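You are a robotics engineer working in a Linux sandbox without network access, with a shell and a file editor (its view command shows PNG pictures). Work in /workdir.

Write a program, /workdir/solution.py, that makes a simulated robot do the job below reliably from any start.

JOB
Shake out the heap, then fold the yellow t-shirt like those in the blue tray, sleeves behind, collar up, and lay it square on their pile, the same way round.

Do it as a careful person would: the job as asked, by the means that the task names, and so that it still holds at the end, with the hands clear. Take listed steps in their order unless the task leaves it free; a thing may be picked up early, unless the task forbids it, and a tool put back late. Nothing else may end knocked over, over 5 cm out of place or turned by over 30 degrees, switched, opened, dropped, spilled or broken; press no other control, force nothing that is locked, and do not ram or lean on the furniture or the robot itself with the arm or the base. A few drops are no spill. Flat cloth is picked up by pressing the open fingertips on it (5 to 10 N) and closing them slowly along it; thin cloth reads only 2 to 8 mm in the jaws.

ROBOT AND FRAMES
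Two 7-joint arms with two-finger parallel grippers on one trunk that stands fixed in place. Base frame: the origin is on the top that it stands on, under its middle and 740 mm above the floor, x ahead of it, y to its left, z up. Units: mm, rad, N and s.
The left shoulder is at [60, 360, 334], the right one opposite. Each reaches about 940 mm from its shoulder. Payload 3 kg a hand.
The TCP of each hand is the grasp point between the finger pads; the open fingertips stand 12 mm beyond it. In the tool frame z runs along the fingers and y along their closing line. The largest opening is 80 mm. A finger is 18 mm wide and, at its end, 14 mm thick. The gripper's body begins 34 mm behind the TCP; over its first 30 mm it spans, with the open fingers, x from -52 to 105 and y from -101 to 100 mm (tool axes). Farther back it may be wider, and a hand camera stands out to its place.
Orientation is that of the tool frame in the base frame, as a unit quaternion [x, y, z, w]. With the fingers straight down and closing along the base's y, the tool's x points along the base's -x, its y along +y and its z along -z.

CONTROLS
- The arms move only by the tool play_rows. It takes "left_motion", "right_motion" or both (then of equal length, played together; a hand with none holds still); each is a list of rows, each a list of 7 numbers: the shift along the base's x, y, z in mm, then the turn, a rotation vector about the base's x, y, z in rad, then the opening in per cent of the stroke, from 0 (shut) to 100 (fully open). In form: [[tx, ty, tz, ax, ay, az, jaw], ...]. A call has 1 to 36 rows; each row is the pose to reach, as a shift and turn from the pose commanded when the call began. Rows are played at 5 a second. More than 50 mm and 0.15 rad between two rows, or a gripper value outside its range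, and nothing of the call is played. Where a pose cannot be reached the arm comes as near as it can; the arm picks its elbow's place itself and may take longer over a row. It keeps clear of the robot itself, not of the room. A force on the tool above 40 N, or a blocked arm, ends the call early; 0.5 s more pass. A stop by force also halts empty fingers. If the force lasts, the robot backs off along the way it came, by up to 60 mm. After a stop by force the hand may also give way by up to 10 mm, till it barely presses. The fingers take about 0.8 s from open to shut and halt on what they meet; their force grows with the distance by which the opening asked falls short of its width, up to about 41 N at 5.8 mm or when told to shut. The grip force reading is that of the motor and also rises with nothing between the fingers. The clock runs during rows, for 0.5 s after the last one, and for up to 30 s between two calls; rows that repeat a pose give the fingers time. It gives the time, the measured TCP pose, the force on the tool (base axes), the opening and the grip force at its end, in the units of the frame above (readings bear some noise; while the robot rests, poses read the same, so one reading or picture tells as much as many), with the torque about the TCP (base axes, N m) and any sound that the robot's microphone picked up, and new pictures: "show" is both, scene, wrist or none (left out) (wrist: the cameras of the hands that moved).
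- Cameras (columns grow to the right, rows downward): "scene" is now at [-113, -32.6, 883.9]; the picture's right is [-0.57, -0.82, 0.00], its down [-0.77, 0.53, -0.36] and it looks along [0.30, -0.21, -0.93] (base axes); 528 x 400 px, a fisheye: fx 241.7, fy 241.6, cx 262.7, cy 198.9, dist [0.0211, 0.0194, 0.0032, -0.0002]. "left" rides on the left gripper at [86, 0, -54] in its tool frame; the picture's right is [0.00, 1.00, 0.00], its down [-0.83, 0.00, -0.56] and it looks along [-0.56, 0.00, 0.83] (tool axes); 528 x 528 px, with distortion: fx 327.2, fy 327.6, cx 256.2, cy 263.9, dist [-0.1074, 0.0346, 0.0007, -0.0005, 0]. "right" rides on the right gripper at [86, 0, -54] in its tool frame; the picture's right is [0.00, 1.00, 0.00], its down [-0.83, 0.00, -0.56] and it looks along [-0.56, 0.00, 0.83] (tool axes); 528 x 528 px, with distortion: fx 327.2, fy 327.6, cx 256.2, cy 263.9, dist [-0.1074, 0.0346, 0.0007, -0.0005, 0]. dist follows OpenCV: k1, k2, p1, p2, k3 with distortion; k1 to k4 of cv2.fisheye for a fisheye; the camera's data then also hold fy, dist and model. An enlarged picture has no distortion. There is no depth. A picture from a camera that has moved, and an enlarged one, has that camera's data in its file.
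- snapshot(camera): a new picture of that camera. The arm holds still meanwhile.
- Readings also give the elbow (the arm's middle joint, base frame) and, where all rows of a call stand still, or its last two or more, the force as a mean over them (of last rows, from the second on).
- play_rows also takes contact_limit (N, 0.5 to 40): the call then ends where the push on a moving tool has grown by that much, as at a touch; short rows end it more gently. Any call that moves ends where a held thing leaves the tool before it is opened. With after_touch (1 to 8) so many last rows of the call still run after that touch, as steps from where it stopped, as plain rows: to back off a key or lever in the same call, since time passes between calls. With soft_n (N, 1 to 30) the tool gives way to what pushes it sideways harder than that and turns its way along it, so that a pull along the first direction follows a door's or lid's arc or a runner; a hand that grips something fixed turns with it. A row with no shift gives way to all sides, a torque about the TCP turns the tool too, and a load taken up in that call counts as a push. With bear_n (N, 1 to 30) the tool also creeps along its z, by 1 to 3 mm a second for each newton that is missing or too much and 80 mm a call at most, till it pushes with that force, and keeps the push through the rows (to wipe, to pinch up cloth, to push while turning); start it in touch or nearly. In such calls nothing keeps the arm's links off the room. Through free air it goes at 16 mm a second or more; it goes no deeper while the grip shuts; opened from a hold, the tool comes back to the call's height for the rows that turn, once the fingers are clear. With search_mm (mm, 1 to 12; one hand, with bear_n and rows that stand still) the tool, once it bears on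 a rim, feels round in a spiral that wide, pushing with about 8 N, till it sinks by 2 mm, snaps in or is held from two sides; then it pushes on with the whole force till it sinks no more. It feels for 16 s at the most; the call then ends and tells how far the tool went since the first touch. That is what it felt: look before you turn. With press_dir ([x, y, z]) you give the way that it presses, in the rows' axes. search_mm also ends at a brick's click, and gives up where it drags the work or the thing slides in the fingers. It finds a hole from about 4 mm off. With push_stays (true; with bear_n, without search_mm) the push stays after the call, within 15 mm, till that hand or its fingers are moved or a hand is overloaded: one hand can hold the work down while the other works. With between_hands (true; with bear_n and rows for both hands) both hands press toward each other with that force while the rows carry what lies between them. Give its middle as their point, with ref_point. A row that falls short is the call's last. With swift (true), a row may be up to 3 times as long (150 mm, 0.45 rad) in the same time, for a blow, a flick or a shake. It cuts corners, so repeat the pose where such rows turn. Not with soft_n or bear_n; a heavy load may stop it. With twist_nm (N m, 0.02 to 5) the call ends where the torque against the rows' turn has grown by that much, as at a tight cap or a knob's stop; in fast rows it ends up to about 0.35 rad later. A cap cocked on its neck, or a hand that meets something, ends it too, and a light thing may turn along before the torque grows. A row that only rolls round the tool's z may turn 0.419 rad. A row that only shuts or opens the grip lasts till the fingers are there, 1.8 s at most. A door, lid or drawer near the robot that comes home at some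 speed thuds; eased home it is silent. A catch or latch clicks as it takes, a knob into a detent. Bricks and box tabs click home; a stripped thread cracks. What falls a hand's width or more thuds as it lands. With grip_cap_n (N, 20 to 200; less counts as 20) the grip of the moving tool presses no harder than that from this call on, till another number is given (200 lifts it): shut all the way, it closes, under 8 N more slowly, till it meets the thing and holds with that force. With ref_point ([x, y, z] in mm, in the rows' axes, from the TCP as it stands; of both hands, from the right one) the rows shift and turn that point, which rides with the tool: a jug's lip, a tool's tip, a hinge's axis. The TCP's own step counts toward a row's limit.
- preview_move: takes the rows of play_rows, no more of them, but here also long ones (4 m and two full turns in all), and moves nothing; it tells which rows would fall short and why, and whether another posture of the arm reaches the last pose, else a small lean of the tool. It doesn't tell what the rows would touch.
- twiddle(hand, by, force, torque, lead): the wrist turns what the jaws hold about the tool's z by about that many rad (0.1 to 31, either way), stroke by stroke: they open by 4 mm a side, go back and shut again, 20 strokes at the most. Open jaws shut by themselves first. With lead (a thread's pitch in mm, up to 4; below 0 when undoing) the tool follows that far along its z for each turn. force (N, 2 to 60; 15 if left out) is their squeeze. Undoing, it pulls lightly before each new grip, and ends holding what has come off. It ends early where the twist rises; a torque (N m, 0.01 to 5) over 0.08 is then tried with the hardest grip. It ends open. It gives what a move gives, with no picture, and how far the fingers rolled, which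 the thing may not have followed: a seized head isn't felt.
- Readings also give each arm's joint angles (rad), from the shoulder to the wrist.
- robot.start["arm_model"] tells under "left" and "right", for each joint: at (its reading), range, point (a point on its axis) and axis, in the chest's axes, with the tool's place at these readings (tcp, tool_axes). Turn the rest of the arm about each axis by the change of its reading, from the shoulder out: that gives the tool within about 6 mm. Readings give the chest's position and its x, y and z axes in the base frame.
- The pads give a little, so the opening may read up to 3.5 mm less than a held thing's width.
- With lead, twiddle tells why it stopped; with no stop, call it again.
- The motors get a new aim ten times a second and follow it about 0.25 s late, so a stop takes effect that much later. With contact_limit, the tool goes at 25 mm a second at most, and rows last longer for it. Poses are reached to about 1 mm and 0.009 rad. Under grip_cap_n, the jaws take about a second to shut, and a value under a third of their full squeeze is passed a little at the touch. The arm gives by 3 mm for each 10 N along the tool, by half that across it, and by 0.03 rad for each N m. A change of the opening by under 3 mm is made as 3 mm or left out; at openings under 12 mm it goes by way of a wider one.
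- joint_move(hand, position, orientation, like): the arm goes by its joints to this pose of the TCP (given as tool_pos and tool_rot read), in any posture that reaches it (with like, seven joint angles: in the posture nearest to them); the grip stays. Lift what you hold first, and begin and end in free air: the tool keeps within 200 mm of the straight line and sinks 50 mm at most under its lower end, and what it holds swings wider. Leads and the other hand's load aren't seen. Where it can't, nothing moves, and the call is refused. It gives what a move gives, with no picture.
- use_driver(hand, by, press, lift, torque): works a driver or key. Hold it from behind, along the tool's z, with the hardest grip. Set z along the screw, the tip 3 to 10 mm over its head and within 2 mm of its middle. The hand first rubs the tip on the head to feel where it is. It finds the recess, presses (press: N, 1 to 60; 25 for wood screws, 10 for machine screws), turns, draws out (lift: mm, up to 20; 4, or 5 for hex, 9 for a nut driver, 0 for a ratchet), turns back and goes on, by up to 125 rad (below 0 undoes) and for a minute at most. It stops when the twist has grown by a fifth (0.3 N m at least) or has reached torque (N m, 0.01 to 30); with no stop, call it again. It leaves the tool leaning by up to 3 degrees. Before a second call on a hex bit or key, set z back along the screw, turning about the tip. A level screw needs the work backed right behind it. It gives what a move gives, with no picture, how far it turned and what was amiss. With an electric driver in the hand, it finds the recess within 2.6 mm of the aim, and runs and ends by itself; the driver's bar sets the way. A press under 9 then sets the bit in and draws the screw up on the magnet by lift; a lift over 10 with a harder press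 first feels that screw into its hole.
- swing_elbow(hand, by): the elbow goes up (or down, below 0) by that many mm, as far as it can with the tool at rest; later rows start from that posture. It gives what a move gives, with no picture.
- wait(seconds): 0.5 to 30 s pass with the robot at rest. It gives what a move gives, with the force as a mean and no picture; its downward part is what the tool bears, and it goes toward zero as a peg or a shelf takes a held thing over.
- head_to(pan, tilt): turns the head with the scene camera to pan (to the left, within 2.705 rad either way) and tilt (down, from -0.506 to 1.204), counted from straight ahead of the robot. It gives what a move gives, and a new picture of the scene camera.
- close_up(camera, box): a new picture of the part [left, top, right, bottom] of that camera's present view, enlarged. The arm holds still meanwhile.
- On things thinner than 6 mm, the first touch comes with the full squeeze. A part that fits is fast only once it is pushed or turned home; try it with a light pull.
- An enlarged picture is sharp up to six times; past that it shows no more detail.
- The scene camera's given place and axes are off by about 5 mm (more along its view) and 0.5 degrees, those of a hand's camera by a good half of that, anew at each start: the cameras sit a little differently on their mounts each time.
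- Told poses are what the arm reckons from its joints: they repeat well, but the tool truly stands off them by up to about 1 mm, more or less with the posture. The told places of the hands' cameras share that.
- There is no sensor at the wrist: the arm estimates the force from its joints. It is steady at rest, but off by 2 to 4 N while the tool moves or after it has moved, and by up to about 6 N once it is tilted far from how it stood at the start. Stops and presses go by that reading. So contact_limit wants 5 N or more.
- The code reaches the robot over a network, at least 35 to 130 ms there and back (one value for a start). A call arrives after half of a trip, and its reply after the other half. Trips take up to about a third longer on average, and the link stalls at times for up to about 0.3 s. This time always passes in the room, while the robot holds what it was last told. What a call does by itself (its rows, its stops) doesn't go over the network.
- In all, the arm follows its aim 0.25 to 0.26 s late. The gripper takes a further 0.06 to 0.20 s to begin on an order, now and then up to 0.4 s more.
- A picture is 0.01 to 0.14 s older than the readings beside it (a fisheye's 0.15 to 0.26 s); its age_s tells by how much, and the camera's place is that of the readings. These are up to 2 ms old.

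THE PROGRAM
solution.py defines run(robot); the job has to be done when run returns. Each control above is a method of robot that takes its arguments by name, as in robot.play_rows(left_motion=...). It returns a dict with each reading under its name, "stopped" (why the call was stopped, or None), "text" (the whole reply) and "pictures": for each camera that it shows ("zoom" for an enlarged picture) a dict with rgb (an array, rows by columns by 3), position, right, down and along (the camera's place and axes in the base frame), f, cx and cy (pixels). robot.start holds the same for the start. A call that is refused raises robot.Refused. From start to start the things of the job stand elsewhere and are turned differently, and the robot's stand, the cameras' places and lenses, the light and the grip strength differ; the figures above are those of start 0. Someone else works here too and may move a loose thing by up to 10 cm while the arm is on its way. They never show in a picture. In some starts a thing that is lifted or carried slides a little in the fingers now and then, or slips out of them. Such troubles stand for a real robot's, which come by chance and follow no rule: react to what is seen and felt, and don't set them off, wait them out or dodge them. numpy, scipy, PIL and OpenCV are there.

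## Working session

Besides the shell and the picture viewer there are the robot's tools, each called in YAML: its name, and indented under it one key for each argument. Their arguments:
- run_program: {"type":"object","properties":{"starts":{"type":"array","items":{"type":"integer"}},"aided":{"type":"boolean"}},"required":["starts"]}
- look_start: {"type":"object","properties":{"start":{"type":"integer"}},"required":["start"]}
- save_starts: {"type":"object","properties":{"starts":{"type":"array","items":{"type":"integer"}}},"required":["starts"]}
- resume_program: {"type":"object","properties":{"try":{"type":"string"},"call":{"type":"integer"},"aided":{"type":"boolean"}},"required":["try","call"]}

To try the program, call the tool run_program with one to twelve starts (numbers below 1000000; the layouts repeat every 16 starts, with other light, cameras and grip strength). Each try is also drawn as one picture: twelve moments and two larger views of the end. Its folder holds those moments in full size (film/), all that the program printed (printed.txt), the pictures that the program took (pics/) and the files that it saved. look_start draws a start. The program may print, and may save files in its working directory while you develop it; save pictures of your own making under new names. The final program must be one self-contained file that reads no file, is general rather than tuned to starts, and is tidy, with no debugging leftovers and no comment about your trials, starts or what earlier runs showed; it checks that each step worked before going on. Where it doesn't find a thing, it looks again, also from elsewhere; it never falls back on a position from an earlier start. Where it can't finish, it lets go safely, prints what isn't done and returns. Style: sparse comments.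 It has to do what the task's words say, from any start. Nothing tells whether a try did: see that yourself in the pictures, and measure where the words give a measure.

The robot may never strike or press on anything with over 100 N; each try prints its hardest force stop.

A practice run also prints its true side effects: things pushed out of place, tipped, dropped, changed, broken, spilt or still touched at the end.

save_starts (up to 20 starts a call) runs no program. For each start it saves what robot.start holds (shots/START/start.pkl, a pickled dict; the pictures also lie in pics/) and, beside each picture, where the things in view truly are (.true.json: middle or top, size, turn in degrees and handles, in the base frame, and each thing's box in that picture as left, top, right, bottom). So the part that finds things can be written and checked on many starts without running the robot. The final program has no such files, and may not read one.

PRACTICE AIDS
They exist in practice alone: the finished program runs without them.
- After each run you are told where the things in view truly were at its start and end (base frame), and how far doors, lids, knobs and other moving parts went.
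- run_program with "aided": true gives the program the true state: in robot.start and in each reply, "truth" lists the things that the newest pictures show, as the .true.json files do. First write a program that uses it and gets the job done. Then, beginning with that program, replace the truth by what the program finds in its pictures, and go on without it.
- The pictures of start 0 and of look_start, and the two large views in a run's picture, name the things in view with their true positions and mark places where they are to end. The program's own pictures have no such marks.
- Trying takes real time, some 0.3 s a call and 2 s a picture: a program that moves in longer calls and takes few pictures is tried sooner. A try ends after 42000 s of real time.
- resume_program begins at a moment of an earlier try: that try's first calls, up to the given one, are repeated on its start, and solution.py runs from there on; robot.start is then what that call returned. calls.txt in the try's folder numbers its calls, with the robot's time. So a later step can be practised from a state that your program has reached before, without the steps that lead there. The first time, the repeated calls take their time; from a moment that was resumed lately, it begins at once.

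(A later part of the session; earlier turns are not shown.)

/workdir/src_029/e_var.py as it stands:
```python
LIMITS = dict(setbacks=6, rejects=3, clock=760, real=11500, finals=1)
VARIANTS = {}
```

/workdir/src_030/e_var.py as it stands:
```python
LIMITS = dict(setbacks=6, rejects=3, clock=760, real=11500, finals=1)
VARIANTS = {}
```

```bash
cd /workdir; cat src/e_var.py; cat src/d_dev.py; cat dev/build.sh; grep -c "" runs/031_start*/log.txt; grep "HYB\|SETBACK" runs/031_start*/log.txt | cut -c1-100 | awk -F: '{print $1}' | uniq -c
```

```text
LIMITS = dict(setbacks=999, rejects=999, clock=99999, real=2400, finals=999)
VARIANTS = {}
class _Next(Exception): pass
def _rect(F,w,l,z): return np.array([vec(F.world(u*w/2,v*l/2),z) for u,v in((1,1),(1,-1),(-1,-1),(-1,1))])
_TPL=np.vstack([HALF_SHIRT,HALF_SHIRT[-2:0:-1]*[-1,1]]); _ROC=np.array([(0,-102),(15,-130),(30,-202),(-30,-202),(-15,-130)],float)
_Y,_N=(200,160,50),(60,65,100)
def _lift(Q,z=3): return np.c_[Q,np.full(len(Q),z)]
def _fold(polys,p,n):
    out=[]
    for Q in polys:
        Q=resample(Q,4)[0]; s=(Q-p)@n
        if (s<0).sum()>2: out.append(Q[s<=0])
        if (s>0).sum()>2: out.append((Q-2*s[:,None]*n)[s>0])
    return out
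class Fake:
    rim=on=None
    def __init__(s,real,job,start):
        s.real=real; s.Refused=real.Refused; s.last_r=job.arms.state; s.job=job; s.F=job.tray; s.edge=job.table.far_edge; s.cams=real.start['pictures']; s.sc=job.scene
        s.j=dict(left=100,right=100); s.state='heap'; s.heap=job.shirt_at; s.polys=[]; s.motif=None; s.held={}; s.overs=0; s.face=1; s.rng=np.random.default_rng(start); s.sync(s.last_r)
    def sync(s,r):
        s.p={h:np.array(r[h+'_tool_pos'],float) for h in HANDS}; s.R={h:Rotation.from_quat(r[h+'_tool_rot']) for h in HANDS}; s.last_r=r; return s.read()
    def read(s):
        r=dict(s.last_r,pictures={})
        for h in HANDS: r[h+'_finger_gap']=max(r[h+'_finger_gap'],7. if s.state=='parcel' else 3.)
        return r
    def joint_move(s,**k): return s.sync(s.real.joint_move(**k))
    def preview_move(s,**k): return dict(text=s.real.preview_move(**k)['text'])
    def play_rows(s,**k):
        r=s.real.play_rows(**k); M={h:np.array(k[h+'_motion']) for h in HANDS if h+'_motion' in k}; n=len(next(iter(M.values()))); p0,R0=dict(s.p),dict(s.R)
        m=re.search(r"(?:out of reach.*?|stopped in )row (\d+)",r['text']); n=min(n,int(m[1])) if m else n; slid=False
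        for i in range(n):
            for h,m in M.items(): s.p[h],s.R[h]=p0[h]+m[i,:3],Rotation.from_rotvec(m[i,3:6])*R0[h]
            closed=[h for h,m in M.items() if m[i,6]==0 and s.j[h]>0]; opened=[h for h,m in M.items() if m[i,6]>0 and s.j[h]==0]
            for h,m in M.items(): s.j[h]=m[i,6]
            if s.rim and s.j[s.rim[0]]==0: s.F=s.rim[1].carried(s.rim[2],s.hf(s.rim[0]))
            if len(closed)==1 and s.p[closed[0]][2]<30 and abs((s.R[closed[0]]*FINGERS_DOWN.inv()).as_euler('ZYX',degrees=True)[1]-30)<2: s.rim=(closed[0],s.hf(closed[0]),s.F); continue
            if opened and s.rim: s.rim=None; slid=True; continue
            if closed: s.close(closed)
            if opened: s.open(opened)
            elif len(s.held)==2 and s.p['left'][2]>150: s.high=(s.p['left']+s.p['right'])[:2]/2
        if slid:
            for t in s.real.snapshot(camera='scene').get('truth') or []:
                if t['name']=='shirt tray': s.F=Frame(t['centre'][:2],s.F.angle+(t['yaw']+90-s.F.angle+90)%180-90)
        return s.sync(r)
    def hf(s,h): return Frame(s.p[h][:2],(s.R[h]*FINGERS_DOWN.inv()).as_euler('ZYX',degrees=True)[0])
    def close(s,hs):
        for h in hs: s.held[h]=s.p[h].copy()
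        if s.state=='heap': s.state='hang'
        elif s.state=='hang': s.state='diag'
    def open(s,hs):
        l,r=s.p['left'][:2],s.p['right'][:2]; mid=(l+r)/2
        if s.state=='diag' and len(hs)==1: s.state='hang'; s.overs+=1
        elif s.state in('shoulders','hem') and len(hs)==2:
            c=left_of(unit(l-r)); c=c*np.sign(c@(mid-s.high)); f=Frame(mid-398*c,heading(-c)) if s.state=='hem' else Frame(mid+70*c,heading(c))
            f=Frame(f.origin+s.rng.normal(0,8,2),f.angle+s.rng.normal(0,2)); s.folds=0; s.polys=[f.world(_TPL[:,:1],_TPL[:,1:])]; s.motif=None; s.state='flat'; s.f=f
        elif s.state=='flat' and len(hs)==2:
            a,b=s.held['left'][:2],l; n=unit(a-b)
            if s.folds==2 and np.linalg.norm(a-b)<130: s.polys=[Q+b-a for Q in s.polys]; note('HYB drawn')
            elif s.folds<2: s.folds+=1; n=s.f.across*np.sign(s.f.across@n); s.polys=_fold(s.polys,s.f.origin+90*n,n)
            else: g=Frame((l+r)/2+70*s.f.along,s.f.angle+180); s.polys=[_rect(g,186,226,0)[:,:2]]; s.motif=g.world(_ROC[:,:1],_ROC[:,1:]+120); s.g=g; s.state='parcel'
        elif s.state=='parcel' and len(hs)==2:
            fr=lambda a,b:Frame((a+b)[:2]/2,heading((a-b)[:2])); g=s.g=fr(s.held['left'],s.held['right']).carried(s.g,fr(l,r))
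            s.polys=[_rect(g,186,226,0)[:,:2]]; s.motif=g.world(_ROC[:,:1],_ROC[:,1:]+120)
            if np.linalg.norm(g.origin-s.F.origin)<60: s.on=(s.F,g); s.state='stacked'; s.polys=[]; s.motif=None
        for h in hs: s.held.pop(h,None)
    def render(s,c,shape):
        F=s.F; im=np.full((*shape,3),(120,110,110),np.uint8); T=Frame(s.edge[0]*(s.edge[1]-400),heading(s.edge[0])); Pf=lambda Q:F.world(Q[:,:1],Q[:,1:]+114); hole=[0,-145]+8*direction(np.arange(0,360,40.))
        items=[(_rect(T,2000,800,0),(200,160,120)),(_rect(F,*s.job.tray_size,12),(90,165,195)),(_rect(F,177,217,10),_Y),(_rect(F,177,217,46),_Y),(_lift(Pf(_ROC),46),_N),(_lift(Pf(hole),46),(230,230,220))]
        if s.on:
            g=s.on[0].carried(s.on[1],F); Pg=lambda Q:g.world(Q[:,:1],Q[:,1:]+120); items+=[(_rect(g,180,215,72),_Y),(_lift(Pg(_ROC),74),_N),(_lift(Pg(hole),74),(230,230,220))]
        if s.state=='heap': items.append((_lift(s.heap+100*direction(np.arange(0,360,20.)),40),_Y))
        elif s.state=='hang':
            L=385 if s.overs<2 else 460; p=s.p[next(iter(s.held))]; a=vec(left_of(unit(p[:2]-np.array(c['position'][:2]))),0); items.append((np.array([p,p+50*a-(L-80)*UP,p-L*UP+[15,-12,0],p-50*a-(L-80)*UP]),_Y))
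        elif s.state in('shoulders','diag','hem'):
            l,r=s.p['left'],s.p['right']; items.append((np.array([l,r,r-360*UP,l-360*UP]),_Y))
            if s.face<0: items.append(((l+r)/2+np.c_[_ROC[:,0]*0,_ROC[:,0],(-410-_ROC[:,1]) if s.state=='hem' else _ROC[:,1]+58],_N))
        else:
            items+=[(_lift(Q),_Y) for Q in s.polys]
            if s.motif is not None: items+=[(_lift(s.motif),_N),(_lift(s.g.world(hole[:,:1],hole[:,1:]+120)),(230,230,220))]
        for Q,col in items:
            Q=np.vstack([np.linspace(a,b,max(2,int(np.linalg.norm(a-b)/30))) for a,b in zip(Q,np.roll(Q,-1,0))]); U=project(c,Q); U=U[U[:,0]>-9e3]
            if len(U)>2: cv2.fillPoly(im,[np.round(U*8).astype(np.int32)],col,cv2.LINE_AA,3)
        return dict(c,rgb=im)
    def head_to(s,pan,tilt): return s.snapshot('scene')
    def snapshot(s,camera):
        r=s.read()
        if camera=='scene': r['pictures']['scene']=s.render(s.sc,(400,528)); return r
        Q=s.R[camera]; c=dict(s.cams[camera],position=s.p[camera]+Q.apply([86,0,-54]),right=Q.apply([0,1,0]),down=Q.apply([-.829,0,-.559]),along=Q.apply([-.559,0,.829]))
        r['pictures'][camera]=s.render(c,(528,528)); return r
    def close_up(s,camera,box):
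        c=s.sc; m=np.array([box[0]+box[2],box[1]+box[3]])/2-[c['cx'],c['cy']]; t=np.linalg.norm(m)/c['f']; m=unit(m); al,rt,dn=(np.array(c[k]) for k in('along','right','down'))
        al=np.cos(t)*al+np.sin(t)*(m[0]*rt+m[1]*dn); rt=unit(np.cross(dn,al))
        z=dict(position=c['position'],along=al,right=rt,down=np.cross(al,rt),f=264/np.tan((box[2]-box[0])/2/c['f']),cx=264,cy=264)
        r=s.read(); r['pictures']['zoom']=s.render(z,(528,528)); return r
def _abort(*a): raise _Next('relay')
def dev_main(robot):
    global peek, keep, rejected_hook, setback_hook, draw
    peek=keep=draw=lambda *a,**k:None
    def rejected_hook(job): raise _Next('rejected '+job.stage)
    start=int(os.getcwd().split("start")[-1].split("_")[0])
    job=Job(robot); job.survey(); arms=job.arms; heap=job.shirt_at
    blob=job.see_shirt(); hand=job.take_up(blob,0); out,off=job.table.far_edge
    G=np.mgrid[420:900:20,-440:441:20].reshape(2,-1).T.astype(float); r=radius(hand,G)
    p=vec(G[np.argmax(np.minimum(G@out-off,200)-0.2*r-9*np.maximum(r-830,0)-np.maximum(np.abs(G[:,1])-300,0))],480); yaw=arms.aim[hand][3]; up=vec(arms.place(hand)[:2],480)
    try: arms.move({hand:[at(up,leaning(hand,up,yaw)),at(p,leaning(hand,p,azimuth(hand,p))),at(rows=3)]},90.,60)
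    except Setback as e: note('drop',e)
    arms.move({hand:[at(jaw=80),at(rows=4)]},90.,60); job.stand_by(); note('HYB dropped',p)
    job.shirt_at=heap; fake=arms.robot=Fake(robot,job,start); Job.snagged=lambda s,h:False
    job.make_room(); job.shirt_at=heap
    try: job.advance(); note('HYB hang ok')
    except Setback as e: note('HYB hang SETBACK',e)
    Job.lay_by=Job.take_up=Job.take_off=_abort
    for trial in range(start//16,99):
        part=('hem','shoulders')[trial%2]; fake.face=(1,-1)[trial//2%2]; fake.on=None; fake.state='none'; fake.polys=[]; fake.motif=None; t0=_S['clock']; c0=_S['calls']; sb=[]
        try:
            job.let_go(); job.stage='loose'; job.misses=job.refolds=job.shifts=job.stackings=0; job.relays=2; job.failed=[]; job.make_room(); half=158 if part=='hem' else 138
            arms.move({h:[*w,at(jaw=0)] for h,w in stretched(half).items()}); fake.state=part; job.spread(half,-70 if part=='shoulders' else 28-SHIRT_LENGTH); job.lays=[part]
            while job.stage!='done':
                try: job.advance(); job.misses=0
                except Setback as why:
                    note('SETBACK',why); sb.append(job.stage+':'+str(why)[:45]); job.misses+=1; job.let_go()
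                    if len(sb)>3: raise _Next('setbacks')
            res='done'
        except (_Next,Setback) as e: res='FAIL %s @%s'%(str(e)[:50],job.stage)
        note('HYB',trial,part,fake.face,'from',c0,'t %.0f'%(_S['clock']-t0),'shifts',job.shifts,res,sb)


# ---- development harness ----
import os, time, traceback, pickle
_LOG = open("log.txt", "w"); _T0 = time.time(); _S = {"n": 0, "truth": None, "clock": 0, "calls": 0, "setbacks": 0}
class _Quit(Exception): pass
def note(*a): print("[%d %.0fs]" % (_S["calls"], _S["clock"]), *a, file=_LOG, flush=True)
def _brief(t): return " ".join("%s=%s" % (k[:4], str(np.array(t[k]).astype(int).tolist()).replace(" ", "")) for k in ("centre", "corners", "own_corners", "neck", "top_z") if k in t)
def _save(tag, im):
    _S["n"] += 1; cv2.imwrite("d%02d_%s.png" % (_S["n"], tag), im)
def draw(tag, blob, fit=None, marks=(), upright=False):
    if blob is None: return
    v = blob.view
    if not upright:
        c = (blob.outline.min(0) + blob.outline.max(0)) / 2; h = max(np.ptp(blob.outline, axis=0).max() / 2 + 30, 170)
        v = View.level(v.picture, c, (h, h), v.origin[2], h / 200)
    o = np.clip(v.rgb, 0, 255).astype(np.uint8)[:, :, ::-1].copy(); o[~v.seen] //= 2
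    px = lambda q: tuple(((q - v.low) / v.res).astype(int).tolist())
    for q in blob.outline[::3]: cv2.circle(o, px(q), 0, (255, 255, 255), -1)
    if fit is not None:
        for q, m in zip(fit.frame.world(SHIRT[:, :1], SHIRT[:, 1:]), 1.0 * (fit.shortfalls < 13)): cv2.circle(o, px(q), 1, (0, int(255 * m), int(255 * (1 - m))), -1)
    for q in marks: cv2.circle(o, px(q), 3, (255, 0, 255), -1)
    _save(tag, np.ascontiguousarray(o[::-1] if upright else np.rot90(o)[:, ::-1]))
    t = _S["truth"] or {}
    note("draw", _S["n"], tag, _brief(t))
def peek(job, tag, camera=None, point=None, half=300):
    a = job.arms
    if camera: _save(tag, a.picture(camera)["rgb"][:, :, ::-1]); return
    if point is None:
        hs = [h for h in HANDS if a.aim[h][6] == 0] or HANDS
        point = np.mean([a.place(h) for h in hs], 0); point[2] = max(point[2] - 120, 0)
    _save(tag, a.enlarged(job.scene, point, half)["rgb"][:, :, ::-1])
    t = _S["truth"] or {}
    note("peek", _S["n"], tag, _brief(t), _S.get("pile"))
def profile(blob, frame):
    q = frame.local(blob.outline)
    note("profile", [(int(b[:, 0].min()), int(b[:, 0].max())) for b in (q[np.abs(q[:, 1] - v) < 12] for v in (-40, -100, -170, -240, -310, -390)) if len(b)], "v", int(q[:, 1].min()), int(q[:, 1].max()))
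def keep(tag, picture):
    p = dict(picture); p["rgb"] = cv2.imencode(".jpg", np.asarray(p["rgb"]), [1, 93])[1]
    pickle.dump(p, open("k%03d_%s.pkl" % (_S["calls"], tag), "wb"))
def _top():
    p = [q for q in _S.get("pile") or [] if q[2] > 28]
    return Frame(p[0][:2], p[0][3] + 90) if p else None
def truth_pile(frame):
    t = _top(); return t and ("err", t.local(frame.origin).round(), round(wrap(frame.angle - t.angle), 1))
def truth_final():
    t, s = _top(), _S["truth"]
    return t and s and ("TRUE centre %s corners %s neck %s top %s piles %s" % (t.local(np.array(s["centre"][:2])).round(), t.local(np.array(s["corners"])[:, :2]).astype(int).tolist(), t.local(np.array(s["neck"][:2])).round(), s["top_z"], _S["pile"]))
def rejected_hook(job):
    _S["rejects"] = _S.get("rejects", 0) + 1
    if _S["rejects"] > LIMITS["rejects"]: raise _Quit()
def final_hook(job):
    _S["finals"] = _S.get("finals", 0) + 1
    if _S["finals"] > LIMITS.get("finals", 9): raise _Quit()
def setback_hook(job):
    _S["setbacks"] += 1
    if job.scene is not None: peek(job, "setback", half=400)
    if _S["setbacks"] > LIMITS["setbacks"]: raise _Quit()
def _elbow(h, r):
    e = (np.array(r[h + "_elbow"][:2]) - SHOULDER[h]) * [1, SIDE[h]]
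    return "(%d,%d)" % ((e[1] - e[0]) / 2**.5, e[1])
class _Proxy:
    def __init__(s, robot): s.r = robot; s.start = robot.start; s.Refused = robot.Refused; s.see(robot.start)
    def see(s, r):
        for t in r.get("truth") or []:
            if t["name"] == "yellow t-shirt": _S["truth"] = t
        _S["pile"] = [(*map(int, t["centre"]), int(t["yaw"])) for t in r.get("truth") or [] if "yaw" in t and t["name"] != "yellow t-shirt"] or _S.get("pile")
        _S["clock"] = r.get("clock", _S["clock"])
    def __getattr__(s, name):
        def f(**k):
            if _S["clock"] > LIMITS["clock"] or time.time() - _T0 > LIMITS["real"]: raise _Quit()
            try: r = getattr(s.r, name)(**k)
            except s.Refused as e: note("REFUSED", name, e); raise
            _S["calls"] += 1; s.see(r)
            extra = [l for l in r.get("text", "").split("\n") if l and not l.startswith(("left_", "right_", "clock", "chest", "head pan", "left joints", "right joints", "pictures", "truth", "stops so far", "taken", "stopped in")) and "times; it has" not in l]
            extra = [l for l in extra if not l.startswith(("played", "every row")) and "hardest press" not in l]
            if extra or r.get("stopped"): note("  TEXT", name, r.get("stopped"), " | ".join(extra)[:400])
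            if name in ("play_rows", "joint_move", "swing_elbow"):
                note("  mv %.0f" % (time.time() - _T0), *["%s %s F%s g%.1f q%s e%s" % (h[0], np.round(r[h + "_tool_pos"]).astype(int).tolist(), np.round(r[h + "_ft_force"]).astype(int).tolist(), r[h + "_finger_gap"], np.round(r[h + "_joint angles"], 1).tolist(), _elbow(h, r)) for h in HANDS if h + "_motion" in k or k.get("hand") == h])
            return r
        return f
_run = run
def run(robot):
    try: start = int(os.getcwd().split("start")[-1].split("_")[0])
    except ValueError: start = -1
    number = int(os.path.basename(os.getcwd())[:3]) if os.path.basename(os.getcwd())[:3].isdigit() else 0
    v = VARIANTS.get("run%d" % number, VARIANTS.get(start, {})); P.update(v); note("start", start, v, time.strftime("%H:%M:%S"))
    try: globals().get("dev_main", _run)(_Proxy(robot)); note("END")
    except _Quit: note("QUIT"); print("quit")
    except Exception: note(traceback.format_exc()); print("EXC")
#!/bin/sh
cd /workdir
if [ "$1" = final ]; then cat src/a_see.py src/b_move.py src/c_job.py | grep -v '#DEV$' > solution.py
else cat src/a_see.py src/b_move.py src/c_job.py src/d_dev.py src/e_var.py > solution.py; fi
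python3 -m py_compile solution.py && wc -l solution.py
runs/031_start109/log.txt:88
runs/031_start137/log.txt:482
runs/031_start140/log.txt:464
runs/031_start142/log.txt:502
runs/031_start144/log.txt:467
runs/031_start148/log.txt:489
runs/031_start150/log.txt:473
runs/031_start152/log.txt:473
runs/031_start154/log.txt:169
runs/031_start159/log.txt:477
runs/031_start162/log.txt:495
runs/031_start99/log.txt:476
      2 runs/031_start109/log.txt
      4 runs/031_start137/log.txt
      4 runs/031_start140/log.txt
      5 runs/031_start142/log.txt
     11 runs/031_start144/log.txt
      8 runs/031_start148/log.txt
      4 runs/031_start150/log.txt
      6 runs/031_start152/log.txt
      2 runs/031_start154/log.txt
      5 runs/031_start159/log.txt
      9 runs/031_start162/log.txt
      8 runs/031_start99/log.txt
```

```bash
cd /workdir; for s in 144 148 152 162 99 159 142; do echo == $s; grep "HYB\|SETBACK" runs/031_start$s/log.txt | cut -c1-130; done; cat dev/s.sh
```

```text
== 144
[19 30s] HYB dropped [ 720. -300.  480.]
[74 119s] HYB hang ok
[142 229s] HYB 9 shoulders 1 from 74 t 110 shifts 0 FAIL rejected parcel @parcel []
[168 274s] HYB 10 hem -1 from 142 t 45 shifts 0 FAIL rejected half @half []
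[192 315s] HYB 11 shoulders -1 from 168 t 41 shifts 0 FAIL rejected half @half []
[217 358s] HYB 12 hem 1 from 192 t 43 shifts 0 FAIL rejected half @half []
[243 405s] HYB 13 shoulders 1 from 217 t 47 shifts 0 FAIL rejected half @half []
[269 452s] HYB 14 hem -1 from 243 t 47 shifts 0 FAIL rejected half @half []
[293 495s] HYB 15 shoulders -1 from 269 t 43 shifts 0 FAIL rejected half @half []
[317 537s] HYB 16 hem 1 from 293 t 42 shifts 0 FAIL rejected half @half []
[338 578s] HYB 17 shoulders 1 from 317 t 41 shifts 0 FAIL relay @loose []
== 148
[19 28s] HYB dropped [740. 300. 480.]
[45 74s] HYB hang ok
[117 203s] SETBACK the folded shirt cannot be brought to the pile
[133 231s] SETBACK the folded shirt cannot be brought to the pile
[150 259s] SETBACK the folded shirt cannot be brought to the pile
[160 274s] HYB 9 shoulders 1 from 45 t 200 shifts 1 FAIL rejected parcel @parcel ['parcel:the folded shirt cannot be brought to th
[281 467s] HYB 10 hem -1 from 160 t 193 shifts 3 done []
[354 590s] HYB drawn
== 152
[17 23s] HYB dropped [760. 300. 480.]
[42 70s] HYB hang ok
[82 126s] SETBACK a pose was out of reach
[93 146s] HYB 9 shoulders 1 from 42 t 76 shifts 0 FAIL rejected strip @strip ['strip:a pose was out of reach']
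[207 352s] HYB 10 hem -1 from 93 t 206 shifts 3 done []
[316 554s] HYB 11 shoulders -1 from 207 t 202 shifts 3 done []
== 162
[17 26s] HYB dropped [ 640. -220.  480.]
[43 74s] HYB hang ok
[61 101s] HYB 10 hem -1 from 43 t 27 shifts 0 FAIL relay @loose []
[83 130s] HYB 11 shoulders -1 from 61 t 29 shifts 0 FAIL relay @loose []
[108 166s] HYB 12 hem 1 from 83 t 35 shifts 0 FAIL relay @loose []
[212 354s] HYB 13 shoulders 1 from 108 t 188 shifts 3 done []
[230 382s] HYB 14 hem -1 from 212 t 28 shifts 0 FAIL relay @loose []
[261 424s] HYB 15 shoulders -1 from 230 t 43 shifts 0 FAIL relay @loose []
[292 473s] HYB 16 hem 1 from 261 t 48 shifts 0 FAIL relay @loose []
== 99
[19 31s] HYB dropped [760. 300. 480.]
[44 76s] HYB hang ok
[152 270s] HYB 6 hem -1 from 44 t 193 shifts 3 done []
[187 325s] SETBACK stopped in row 2 (left hand): the force on the tool passed its limit at 42 N (the readings are from after the s
[196 340s] HYB 7 shoulders -1 from 152 t 70 shifts 0 FAIL rejected strip @strip ['strip:stopped in row 2 (left hand): the force on
[216 366s] HYB 8 hem 1 from 196 t 27 shifts 0 FAIL a pose was out of reach @loose []
[239 407s] SETBACK stopped in row 2 (left hand): the force on the tool passed its limit at 40 N (the readings are from after the s
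[246 418s] HYB 9 shoulders 1 from 216 t 52 shifts 0 FAIL rejected half @half ['half:stopped in row 2 (left hand): the force on th'
== 159
[20 37s] HYB dropped [ 560. -300.  480.]
[78 132s] HYB hang ok
[96 164s] HYB 9 shoulders 1 from 78 t 31 shifts 0 FAIL relay @loose []
[117 193s] HYB 10 hem -1 from 96 t 30 shifts 0 FAIL a pose was out of reach @loose []
[229 384s] HYB 11 shoulders -1 from 117 t 191 shifts 3 done []
== 142
[18 26s] HYB dropped [880. 300. 480.]
[42 72s] HYB hang ok
[140 242s] HYB 8 hem 1 from 42 t 169 shifts 2 done []
[238 395s] HYB 9 shoulders 1 from 140 t 154 shifts 2 done []
[329 550s] HYB 10 hem -1 from 238 t 155 shifts 2 done []
#!/bin/sh
# s.sh RUN FROM TO : log between two call numbers
awk -v a=$2 -v b=$3 '{n=substr($1,2)+0} n>=a && n<=b' /workdir/runs/$1/log.txt | grep -v "snag\|pick 0\| profile" | sed 's/ cent=.*//; s/; another posture.*//; s/; no clear.*//; s/TEXT preview_move None/PV/; s/TEXT play_rows/TX/; s/would fall short//; s/ e([-0-9,]*)//g; s/, /,/g' | cut -c1-${W:-200}
```

```bash
cd /workdir; for s in 148 152 140 99 137; do echo == $s; grep "TEXT" runs/031_start$s/log.txt | grep -i "force\|blocked" | cut -c1-190; done
```

```text
== 148
[182 310s]   TEXT play_rows stopped in row 6 (right hand): the force on the tool passed its limit at 40 N (the readings are from after the stop); the commanded pose is now the measured one 
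[183 310s]   TEXT play_rows stopped in row 3 (left hand): the force on the tool passed its limit at 40 N (the readings are from after the stop); the commanded pose is now the measured one 
[184 312s]   TEXT play_rows stopped in row 3 (left hand): the force on the tool passed its limit at 40 N (the readings are from after the stop); the commanded pose is now the measured one 
[302 501s]   TEXT play_rows stopped in row 8 (left hand): the force on the tool passed its limit at 40 N (the readings are from after the stop); the commanded pose is now the measured one 
[328 541s]   TEXT play_rows stopped in row 6 (right hand): the arm was blocked; the commanded pose is now the measured one left hand out of reach, approached as far as the arm can: row 6 (ro
[345 577s]   TEXT play_rows stopped in row 1 (left hand): the arm was blocked (arm near the other arm); the commanded pose is now the measured one 
[346 578s]   TEXT play_rows stopped in row 1 (left hand): the arm was blocked (arm near the other arm); the commanded pose is now the measured one 
== 152
[71 116s]   TEXT play_rows stopped in row 6 (left hand): the force on the tool passed its limit at 40 N (the readings are from after the stop); the commanded pose is now the measured one 
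[115 183s]   TEXT play_rows stopped in row 6 (right hand): the force on the tool passed its limit at 40 N (the readings are from after the stop); the commanded pose is now the measured one 
[116 184s]   TEXT play_rows stopped in row 3 (left hand): the force on the tool passed its limit at 40 N (the readings are from after the stop); the commanded pose is now the measured one 
[117 186s]   TEXT play_rows stopped in row 3 (left hand): the force on the tool passed its limit at 41 N (the readings are from after the stop); the commanded pose is now the measured one 
[131 206s]   TEXT play_rows stopped in row 2 (right hand): the force on the tool passed its limit at 40 N (the readings are from after the stop); the commanded pose is now the measured one 
[246 423s]   TEXT play_rows stopped in row 5 (right hand): the arm was blocked; the commanded pose is now the measured one the left forearm leant on something, up to 12 N
[251 430s]   TEXT play_rows stopped in row 7 (right hand): the force on the tool passed its limit at 40 N (the readings are from after the stop); the commanded pose is now the measured one 
[335 586s]   TEXT play_rows stopped in row 8 (left hand): the force on the tool passed its limit at 41 N (the readings are from after the stop); the commanded pose is now the measured one 
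== 140
[192 341s]   TEXT play_rows stopped in row 4 (left hand): the force on the tool passed its limit at 40 N (the readings are from after the stop); the commanded pose is now the measured one 
[292 528s]   TEXT play_rows stopped in row 6 (right hand): the force on the tool passed its limit at 40 N (the readings are from after the stop); the commanded pose is now the measured one 
== 99
[64 106s]   TEXT play_rows stopped in row 2 (left hand): the force on the tool passed its limit at 43 N (the readings are from after the stop); the commanded pose is now the measured one 
[65 108s]   TEXT play_rows stopped in row 3 (left hand): the force on the tool passed its limit at 40 N (the readings are from after the stop); the commanded pose is now the measured one 
[185 323s]   TEXT play_rows stopped in row 8 (left hand): the force on the tool passed its limit at 47 N (the readings are from after the stop); the commanded pose is now the measured one 
[187 325s]   TEXT play_rows stopped in row 2 (left hand): the force on the tool passed its limit at 42 N (the readings are from after the stop); the commanded pose is now the measured one 
[237 405s]   TEXT play_rows stopped in row 8 (left hand): the force on the tool passed its limit at 46 N (the readings are from after the stop); the commanded pose is now the measured one 
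[239 407s]   TEXT play_rows stopped in row 2 (left hand): the force on the tool passed its limit at 40 N (the readings are from after the stop); the commanded pose is now the measured one 
[266 450s]   TEXT play_rows stopped in row 3 (left hand): the force on the tool passed its limit at 45 N (the readings are from after the stop); the commanded pose is now the measured one 
[267 451s]   TEXT play_rows stopped in row 3 (left hand): the force on the tool passed its limit at 40 N (the readings are from after the stop); the commanded pose is now the measured one 
[268 452s]   TEXT play_rows stopped in row 3 (left hand): the force on the tool passed its limit at 40 N (the readings are from after the stop); the commanded pose is now the measured one 
[292 494s]   TEXT play_rows stopped in row 16 (left hand): the arm was blocked (arm near the other arm); the commanded pose is now the measured one 
[293 495s]   TEXT play_rows stopped in row 2 (left hand): the arm was blocked (arm near the other arm); the commanded pose is now the measured one 
== 137
[240 418s]   TEXT play_rows stopped in row 2 (left hand): the arm was blocked (hand on something outside); the commanded pose is now the measured one 
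[287 504s]   TEXT play_rows stopped in row 6 (left hand): the force on the tool passed its limit at 40 N (the readings are from after the stop); the commanded pose is now the measured one 
```

```bash
cd /workdir; W=230 dev/s.sh 031_start99 60 67; echo ....; W=230 dev/s.sh 031_start99 180 188; echo ....; W=230 dev/s.sh 031_start99 205 217
```

```text
[60 102s]   mv 596 l [592,-94,110] F[1,0,0] g35.3 q[0.5,0.8,0.2,1.5,-0.3,0.9,-2.1] r [290,-96,72] F[0,0,1] g37.7 q[0.1,0.1,0.7,2.8,0.3,0.4,0.4]
[61 102s] set 0 of 2 False
[62 103s]   mv 601 l [541,-150,18] F[-1,-1,0] g35.3 q[0.6,1.0,0.2,1.4,-0.3,0.8,-2.0] r [240,-150,18] F[1,1,2] g37.7 q[0.2,0.3,0.6,2.9,0.3,0.1,0.3]
[63 105s]   mv 608 l [541,-147,11] F[15,-34,-7] g21.8 q[0.6,1.0,0.2,1.5,-0.3,0.8,-2.0] r [237,-136,15] F[1,0,1] g5.3 q[0.2,0.3,0.6,2.9,0.3,0.1,0.4]
[64 106s]   TX stopped in row 2 (left hand): the force on the tool passed its limit at 43 N (the readings are from after the stop); the commanded pose is now the measured one 
[64 106s]   mv 611 l [541,-145,11] F[3,-4,0] g25.4 q[0.6,1.0,0.2,1.5,-0.3,0.8,-2.0] r [237,-136,15] F[1,1,1] g0.0 q[0.2,0.3,0.6,2.9,0.3,0.1,0.4]
[65 108s]   TX stopped in row 3 (left hand): the force on the tool passed its limit at 40 N (the readings are from after the stop); the commanded pose is now the measured one 
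[65 108s]   mv 615 l [544,-156,12] F[3,-8,7] g2.9 q[0.6,1.0,0.2,1.4,-0.3,0.8,-2.0] r [237,-136,20] F[1,1,0] g0.0 q[0.2,0.3,0.6,2.9,0.3,0.1,0.4]
[66 109s]   mv 619 l [543,-151,19] F[0,0,0] g0.0 q[0.6,1.0,0.2,1.4,-0.3,0.8,-2.0] r [237,-136,27] F[0,1,0] g0.0 q[0.2,0.2,0.6,2.9,0.3,0.2,0.3]
[66 109s] gaps [3.0,3.0]
[67 111s]   mv 625 l [505,54,23] F[-2,0,0] g0.0 q[0.3,0.6,0.2,2.2,-0.3,0.4,-2.1] r [220,-56,22] F[2,1,2] g0.0 q[0.9,0.3,0.2,2.8,-0.1,0.2,1.0]
....
[180 317s]   mv 1386 r [520,-400,379] F[1,0,1] g40.1 q[-0.1,-0.3,-0.0,2.3,-0.0,1.2,-0.6]
[180 317s] half -4.0 -3.0 -2.0 intact 1.0 v -428.0 0.0 [ 0. -1.] 0
[180 317s] effort 613 slide 0
[182 319s]   mv 1395 l [642,-57,111] F[0,-1,2] g37.0 q[0.8,0.8,-0.2,1.4,0.1,1.0,-2.3] r [373,-215,72] F[1,0,1] g37.0 q[0.1,0.1,0.3,2.8,0.2,0.5,0.0]
[183 319s] set 0 of 2 False
[184 320s]   mv 1401 l [611,-68,15] F[0,0,0] g37.0 q[0.8,0.9,-0.2,1.5,0.1,0.8,-2.3] r [342,-229,18] F[0,2,1] g37.0 q[0.1,0.3,0.2,2.8,0.1,0.3,0.0]
[185 323s]   TX stopped in row 8 (left hand): the force on the tool passed its limit at 47 N (the readings are from after the stop); the commanded pose is now the measured one 
[185 323s]   mv 1410 l [612,-70,11] F[0,0,0] g31.4 q[0.8,1.0,-0.2,1.5,0.1,0.8,-2.3] r [339,-216,15] F[0,2,4] g5.0 q[0.2,0.3,0.3,2.8,0.1,0.2,0.1]
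[186 324s]   mv 1414 l [613,-75,11] F[20,-20,-21] g19.0 q[0.8,1.0,-0.2,1.4,0.1,0.8,-2.3] r [339,-216,22] F[1,1,-1] g0.0 q[0.2,0.3,0.3,2.8,0.1,0.3,0.1]
[186 324s] gaps [19.0,3.0]
[187 325s]   TX stopped in row 2 (left hand): the force on the tool passed its limit at 42 N (the readings are from after the stop); the commanded pose is now the measured one 
[187 325s]   mv 1417 l [614,-75,12] F[-1,-1,1] g27.6 q[0.8,1.0,-0.2,1.5,0.1,0.8,-2.3] r [339,-216,23] F[1,2,0] g0.0 q[0.2,0.3,0.3,2.8,0.2,0.3,0.1]
[187 325s] SETBACK stopped in row 2 (left hand): the force on the tool passed its limit at 42 N (the readings are from after the stop); the commanded pose is now the measured one
[188 326s]   mv 1422 l [613,-76,16] F[0,0,1] g49.4 q[0.8,1.0,-0.1,1.4,0.1,0.8,-2.3]
....
[205 352s]   mv 1511 l [558,278,488] F[0,-1,0] g0.0 q[1.4,-0.4,-1.0,1.9,-0.4,1.5,-2.7] r [243,278,489] F[0,1,1] g0.0 q[0.8,0.5,0.7,1.1,-0.3,1.6,1.4]
[206 355s]   mv 1518 l [558,278,488] F[0,-1,0] g0.0 q[1.5,-0.4,-1.1,1.9,-0.4,1.5,-2.7] r [242,277,487] F[0,2,0] g0.0 q[0.8,0.5,0.7,1.1,-0.3,1.6,1.4]
[207 359s]   TX None left hand out of reach,approached as far as the arm can: row 15 (row 15: joint 1,2 at its end (1 is at the shoulder); short by 39.0 mm and 0.0 rad)
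[207 359s]   mv 1532 l [558,-79,82] F[1,0,0] g0.0 q[2.9,-1.7,-1.6,1.7,-1.7,1.6,-1.8] r [242,-107,54] F[1,2,2] g0.0 q[0.4,0.1,0.5,2.9,-0.1,0.3,0.9]
[208 360s]   TX None left hand out of reach,approached as far as the arm can: row 1 (row 1: joint 1,2 at its end (1 is at the shoulder); short by 40.0 mm and 0.017 rad)
[208 360s]   mv 1535 l [558,-79,80] F[1,-1,0] g0.0 q[2.9,-1.7,-1.6,1.7,-1.7,1.6,-1.8] r [241,-124,40] F[0,3,1] g0.0 q[0.4,0.2,0.4,2.9,-0.1,0.2,1.0]
[209 360s]   TX None left hand out of reach,approached as far as the arm can: row 1 (row 1: joint 1 at its end (1 is at the shoulder); short by 41.0 mm and 0.017 rad)
[209 360s]   mv 1538 l [558,-79,79] F[1,-1,0] g0.0 q[2.9,-1.7,-1.6,1.7,-1.7,1.6,-1.8] r [243,-132,32] F[1,2,1] g0.0 q[0.4,0.2,0.4,2.9,-0.2,0.2,1.0]
[210 361s]   TX None left hand out of reach,approached as far as the arm can: row 1 (row 1: joint 1,2 at its end (1 is at the shoulder); short by 40.0 mm and 0.017 rad)
[210 361s]   mv 1540 l [558,-79,79] F[1,0,0] g0.0 q[2.9,-1.7,-1.6,1.7,-1.7,1.6,-1.8] r [242,-135,28] F[1,3,2] g0.0 q[0.4,0.2,0.3,2.9,-0.2,0.2,1.0]
[211 362s]   TX None left hand out of reach,approached as far as the arm can: row 1 (row 1: joint 1,2 at its end (1 is at the shoulder); short by 39.0 mm and 0.017 rad)
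[211 362s]   mv 1543 l [558,-80,77] F[0,0,0] g0.0 q[2.9,-1.7,-1.6,1.7,-1.7,1.6,-1.8] r [242,-138,26] F[0,3,2] g0.0 q[0.4,0.2,0.3,2.9,-0.2,0.2,1.0]
[212 363s]   TX None left hand out of reach,approached as far as the arm can: row 1 (row 1: joint 1,2 at its end (1 is at the shoulder); short by 39.0 mm and 0.017 rad)
[212 363s]   mv 1545 l [558,-80,76] F[1,0,0] g0.0 q[2.9,-1.7,-1.6,1.7,-1.7,1.6,-1.8] r [242,-139,25] F[0,3,2] g0.0 q[0.4,0.2,0.3,2.9,-0.2,0.2,1.0]
[213 364s]   TX None left hand out of reach,approached as far as the arm can: row 1 (row 1: joint 1,2 at its end (1 is at the shoulder); short by 40.0 mm and 0.017 rad)
[213 364s]   mv 1548 l [558,-80,76] F[1,0,0] g0.0 q[2.9,-1.7,-1.6,1.7,-1.7,1.6,-1.8] r [242,-139,24] F[0,2,1] g0.0 q[0.5,0.2,0.3,2.9,-0.3,0.2,1.0]
[214 364s]   TX None left hand out of reach,approached as far as the arm can: row 1 (row 1: joint 1,2 at its end (1 is at the shoulder); short by 40.0 mm and 0.017 rad)
[214 364s]   mv 1551 l [558,-80,76] F[1,0,0] g0.0 q[2.9,-1.7,-1.6,1.7,-1.7,1.6,-1.8] r [242,-140,24] F[0,2,1] g0.0 q[0.5,0.2,0.3,2.9,-0.3,0.2,1.0]
[215 365s]   TX None left hand out of reach,approached as far as the arm can: row 1 (row 1: joint 1,2 at its end (1 is at the shoulder); short by 40.0 mm and 0.017 rad)
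[215 365s]   mv 1553 l [558,-80,76] F[1,0,0] g0.0 q[2.9,-1.7,-1.6,1.7,-1.7,1.6,-1.8] r [242,-140,24] F[0,2,1] g0.0 q[0.4,0.2,0.3,2.9,-0.2,0.2,1.0]
[216 366s]   TX None left hand out of reach,approached as far as the arm can: row 1 (row 1: joint 1,2 at its end (1 is at the shoulder); short by 40.0 mm and 0.017 rad)
[216 366s]   mv 1556 l [558,-80,76] F[1,0,0] g0.0 q[2.9,-1.7,-1.6,1.7,-1.7,1.6,-1.8] r [242,-140,24] F[0,2,1] g0.0 q[0.4,0.2,0.3,2.9,-0.2,0.2,1.0]
[216 366s] HYB 8 hem 1 from 196 t 27 shifts 0 FAIL a pose was out of reach @loose []
[217 368s]   mv 1560 l [557,-79,80] F[1,-1,0] g49.9 q[2.9,-1.7,-1.6,1.7,-1.7,1.6,-1.8]
```

```bash
cd /workdir; W=230 dev/s.sh 031_start152 66 83; echo ....; W=230 dev/s.sh 031_start152 112 118
```

```text
[66 110s]   mv 575 l [424,35,544] F[-1,1,0] g40.2 q[0.1,0.0,0.7,1.5,-0.0,2.0,0.0]
[66 110s] half -3.0 -1.0 1.0 intact 0.0 v -428.0 0.0 [-1.  0.] 0
[66 110s] effort 12050 slide 0
[68 112s]   mv 582 l [376,201,72] F[0,1,-1] g37.1 q[0.2,0.1,0.3,2.9,0.2,0.1,-1.8] r [292,-99,72] F[-2,0,-1] g37.1 q[0.4,0.1,0.4,2.8,-0.3,0.5,0.1]
[69 112s] set 0 of 2 False
[70 114s]   mv 590 l [271,252,17] F[-1,1,-1] g37.1 q[-0.4,0.6,1.0,3.0,1.0,-0.6,-2.6] r [189,-48,17] F[-1,0,-2] g37.1 q[0.7,0.3,0.3,2.7,-0.6,0.3,0.6]
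[71 116s]   TX stopped in row 6 (left hand): the force on the tool passed its limit at 40 N (the readings are from after the stop); the commanded pose is now the measured one 
[71 116s]   mv 597 l [275,249,14] F[-2,1,1] g17.9 q[-0.4,0.6,1.0,3.0,1.0,-0.5,-2.6] r [191,-50,15] F[0,0,-2] g17.6 q[0.7,0.3,0.3,2.7,-0.6,0.3,0.6]
[72 117s]   mv 601 l [275,249,21] F[-1,2,0] g0.0 q[-0.4,0.6,1.0,3.0,1.0,-0.5,-2.6] r [191,-50,22] F[0,0,-3] g0.0 q[0.7,0.3,0.3,2.7,-0.5,0.3,0.6]
[72 117s] gaps [3.0,3.0]
[73 119s]   TX None left hand out of reach,approached as far as the arm can: row 2 (row 2: joint 6,7 at its end (1 is at the shoulder); short by 11.0 mm and 0.035 rad)
[73 119s]   mv 607 l [308,228,66] F[-1,0,-2] g0.0 q[-0.4,0.6,1.1,2.6,2.1,-0.6,-3.6] r [212,-64,35] F[-1,-1,-2] g0.0 q[0.6,0.3,0.4,2.8,-0.4,0.3,0.4]
[74 120s]   TX None left hand out of reach,approached as far as the arm can: row 1 (row 1: joint 6,7 at its end (1 is at the shoulder); short by 40.0 mm and 0.0 rad)
[74 120s]   mv 610 l [310,226,66] F[-1,0,0] g0.0 q[-0.4,0.6,1.1,2.6,2.1,-0.6,-3.6] r [218,-70,36] F[-2,1,-1] g0.0 q[0.5,0.2,0.4,2.8,-0.4,0.3,0.4]
[75 120s]   TX None left hand out of reach,approached as far as the arm can: row 1 (row 1: joint 6,7 at its end (1 is at the shoulder); short by 31.0 mm and 0.017 rad)
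[75 120s]   mv 612 l [314,223,68] F[-3,0,0] g0.0 q[-0.4,0.6,1.1,2.6,2.1,-0.6,-3.6] r [222,-72,38] F[-2,0,-1] g0.0 q[0.5,0.2,0.4,2.8,-0.4,0.3,0.3]
[76 121s]   TX None left hand out of reach,approached as far as the arm can: row 1 (row 1: joint 6,7 at its end (1 is at the shoulder); short by 24.0 mm and 0.0 rad)
[76 121s]   mv 616 l [322,218,70] F[-2,0,0] g0.0 q[-0.4,0.6,1.1,2.6,2.1,-0.6,-3.6] r [225,-74,39] F[-2,0,-1] g0.0 q[0.5,0.2,0.4,2.8,-0.4,0.3,0.3]
[77 122s]   TX None left hand out of reach,approached as far as the arm can: row 1 (row 1: joint 6,7 at its end (1 is at the shoulder); short by 25.0 mm and 0.0 rad)
[77 122s]   mv 618 l [325,216,70] F[-2,0,-2] g0.0 q[-0.4,0.6,1.1,2.6,2.1,-0.6,-3.6] r [227,-73,39] F[-3,0,-1] g0.0 q[0.5,0.2,0.4,2.8,-0.4,0.3,0.3]
[78 123s]   TX None left hand out of reach,approached as far as the arm can: row 1 (row 1: joint 6,7 at its end (1 is at the shoulder); short by 24.0 mm and 0.017 rad)
[78 123s]   mv 621 l [328,214,71] F[0,2,0] g0.0 q[-0.4,0.6,1.1,2.6,2.1,-0.6,-3.6] r [226,-73,40] F[-2,-1,-3] g0.0 q[0.5,0.2,0.4,2.8,-0.4,0.3,0.3]
[79 124s]   TX None left hand out of reach,approached as far as the arm can: row 1 (row 1: joint 6,7 at its end (1 is at the shoulder); short by 22.0 mm and 0.017 rad)
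[79 124s]   mv 624 l [330,212,72] F[-2,0,0] g0.0 q[-0.4,0.6,1.1,2.6,2.1,-0.6,-3.6] r [227,-74,39] F[-2,-1,-4] g0.0 q[0.5,0.2,0.4,2.8,-0.4,0.3,0.3]
[80 125s]   TX None left hand out of reach,approached as far as the arm can: row 1 (row 1: joint 6,7 at its end (1 is at the shoulder); short by 22.0 mm and 0.017 rad)
[80 125s]   mv 627 l [332,210,72] F[-2,1,-1] g0.0 q[-0.4,0.6,1.1,2.6,2.1,-0.6,-3.6] r [227,-74,39] F[0,-1,-3] g0.0 q[0.5,0.2,0.4,2.8,-0.4,0.3,0.3]
[81 126s]   TX None left hand out of reach,approached as far as the arm can: row 1 (row 1: joint 6,7 at its end (1 is at the shoulder); short by 21.0 mm and 0.017 rad)
[81 126s]   mv 629 l [334,209,72] F[-2,0,-1] g0.0 q[-0.4,0.6,1.1,2.6,2.1,-0.6,-3.6] r [227,-74,39] F[-1,0,-3] g0.0 q[0.5,0.2,0.4,2.8,-0.4,0.3,0.3]
[82 126s]   TX None left hand out of reach,approached as far as the arm can: row 1 (row 1: joint 6,7 at its end (1 is at the shoulder); short by 42.0 mm and 0.017 rad)
[82 126s]   mv 632 l [335,208,72] F[-2,1,-2] g0.0 q[-0.4,0.6,1.1,2.6,2.1,-0.6,-3.6] r [227,-74,39] F[0,0,-3] g0.0 q[0.5,0.2,0.4,2.8,-0.4,0.3,0.3]
[82 126s] SETBACK a pose was out of reach
[83 128s]   TX None left hand out of reach,approached as far as the arm can: row 1 (row 1: joint 6,7 at its end (1 is at the shoulder); short by 4.0 mm and 0.017 rad)
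[83 128s]   mv 636 l [334,208,73] F[-2,0,-1] g50.3 q[-0.4,0.6,1.1,2.6,2.1,-0.6,-3.6]
....
[112 179s]   mv 791 l [596,-84,110] F[1,0,-1] g37.1 q[0.7,0.7,-0.0,1.5,-0.0,0.9,-2.2]
[113 179s] set 0 of 2 False
[114 181s]   mv 797 l [542,-139,16] F[1,1,0] g37.1 q[0.8,0.9,0.0,1.5,-0.1,0.8,-2.1] r [244,-157,18] F[1,-2,-2] g37.4 q[0.3,0.3,0.5,2.9,0.4,0.1,0.2]
[115 183s]   TX stopped in row 6 (right hand): the force on the tool passed its limit at 40 N (the readings are from after the stop); the commanded pose is now the measured one 
[115 183s]   mv 804 l [544,-142,11] F[6,-8,-5] g23.8 q[0.8,0.9,0.0,1.5,-0.1,0.8,-2.1] r [243,-154,16] F[-1,-1,-3] g18.3 q[0.3,0.3,0.5,2.9,0.4,0.1,0.2]
[116 184s]   TX stopped in row 3 (left hand): the force on the tool passed its limit at 40 N (the readings are from after the stop); the commanded pose is now the measured one 
[116 184s]   mv 811 l [546,-144,12] F[3,-1,-4] g17.6 q[0.8,0.9,0.0,1.5,-0.1,0.8,-2.1] r [244,-154,22] F[-2,0,-4] g0.0 q[0.3,0.2,0.5,2.9,0.4,0.1,0.2]
[117 186s]   TX stopped in row 3 (left hand): the force on the tool passed its limit at 41 N (the readings are from after the stop); the commanded pose is now the measured one 
[117 186s]   mv 816 l [547,-153,13] F[-2,1,-1] g6.6 q[0.8,1.0,0.0,1.4,-0.1,0.8,-2.1] r [244,-154,29] F[-1,0,-3] g0.0 q[0.3,0.2,0.6,2.9,0.5,0.2,0.2]
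[118 187s]   mv 821 l [547,-152,19] F[-1,0,0] g0.0 q[0.8,1.0,0.0,1.4,-0.1,0.8,-2.1] r [244,-154,35] F[-1,1,-3] g0.0 q[0.2,0.2,0.6,2.9,0.5,0.2,0.2]
[118 187s] gaps [3.0,3.0]
```

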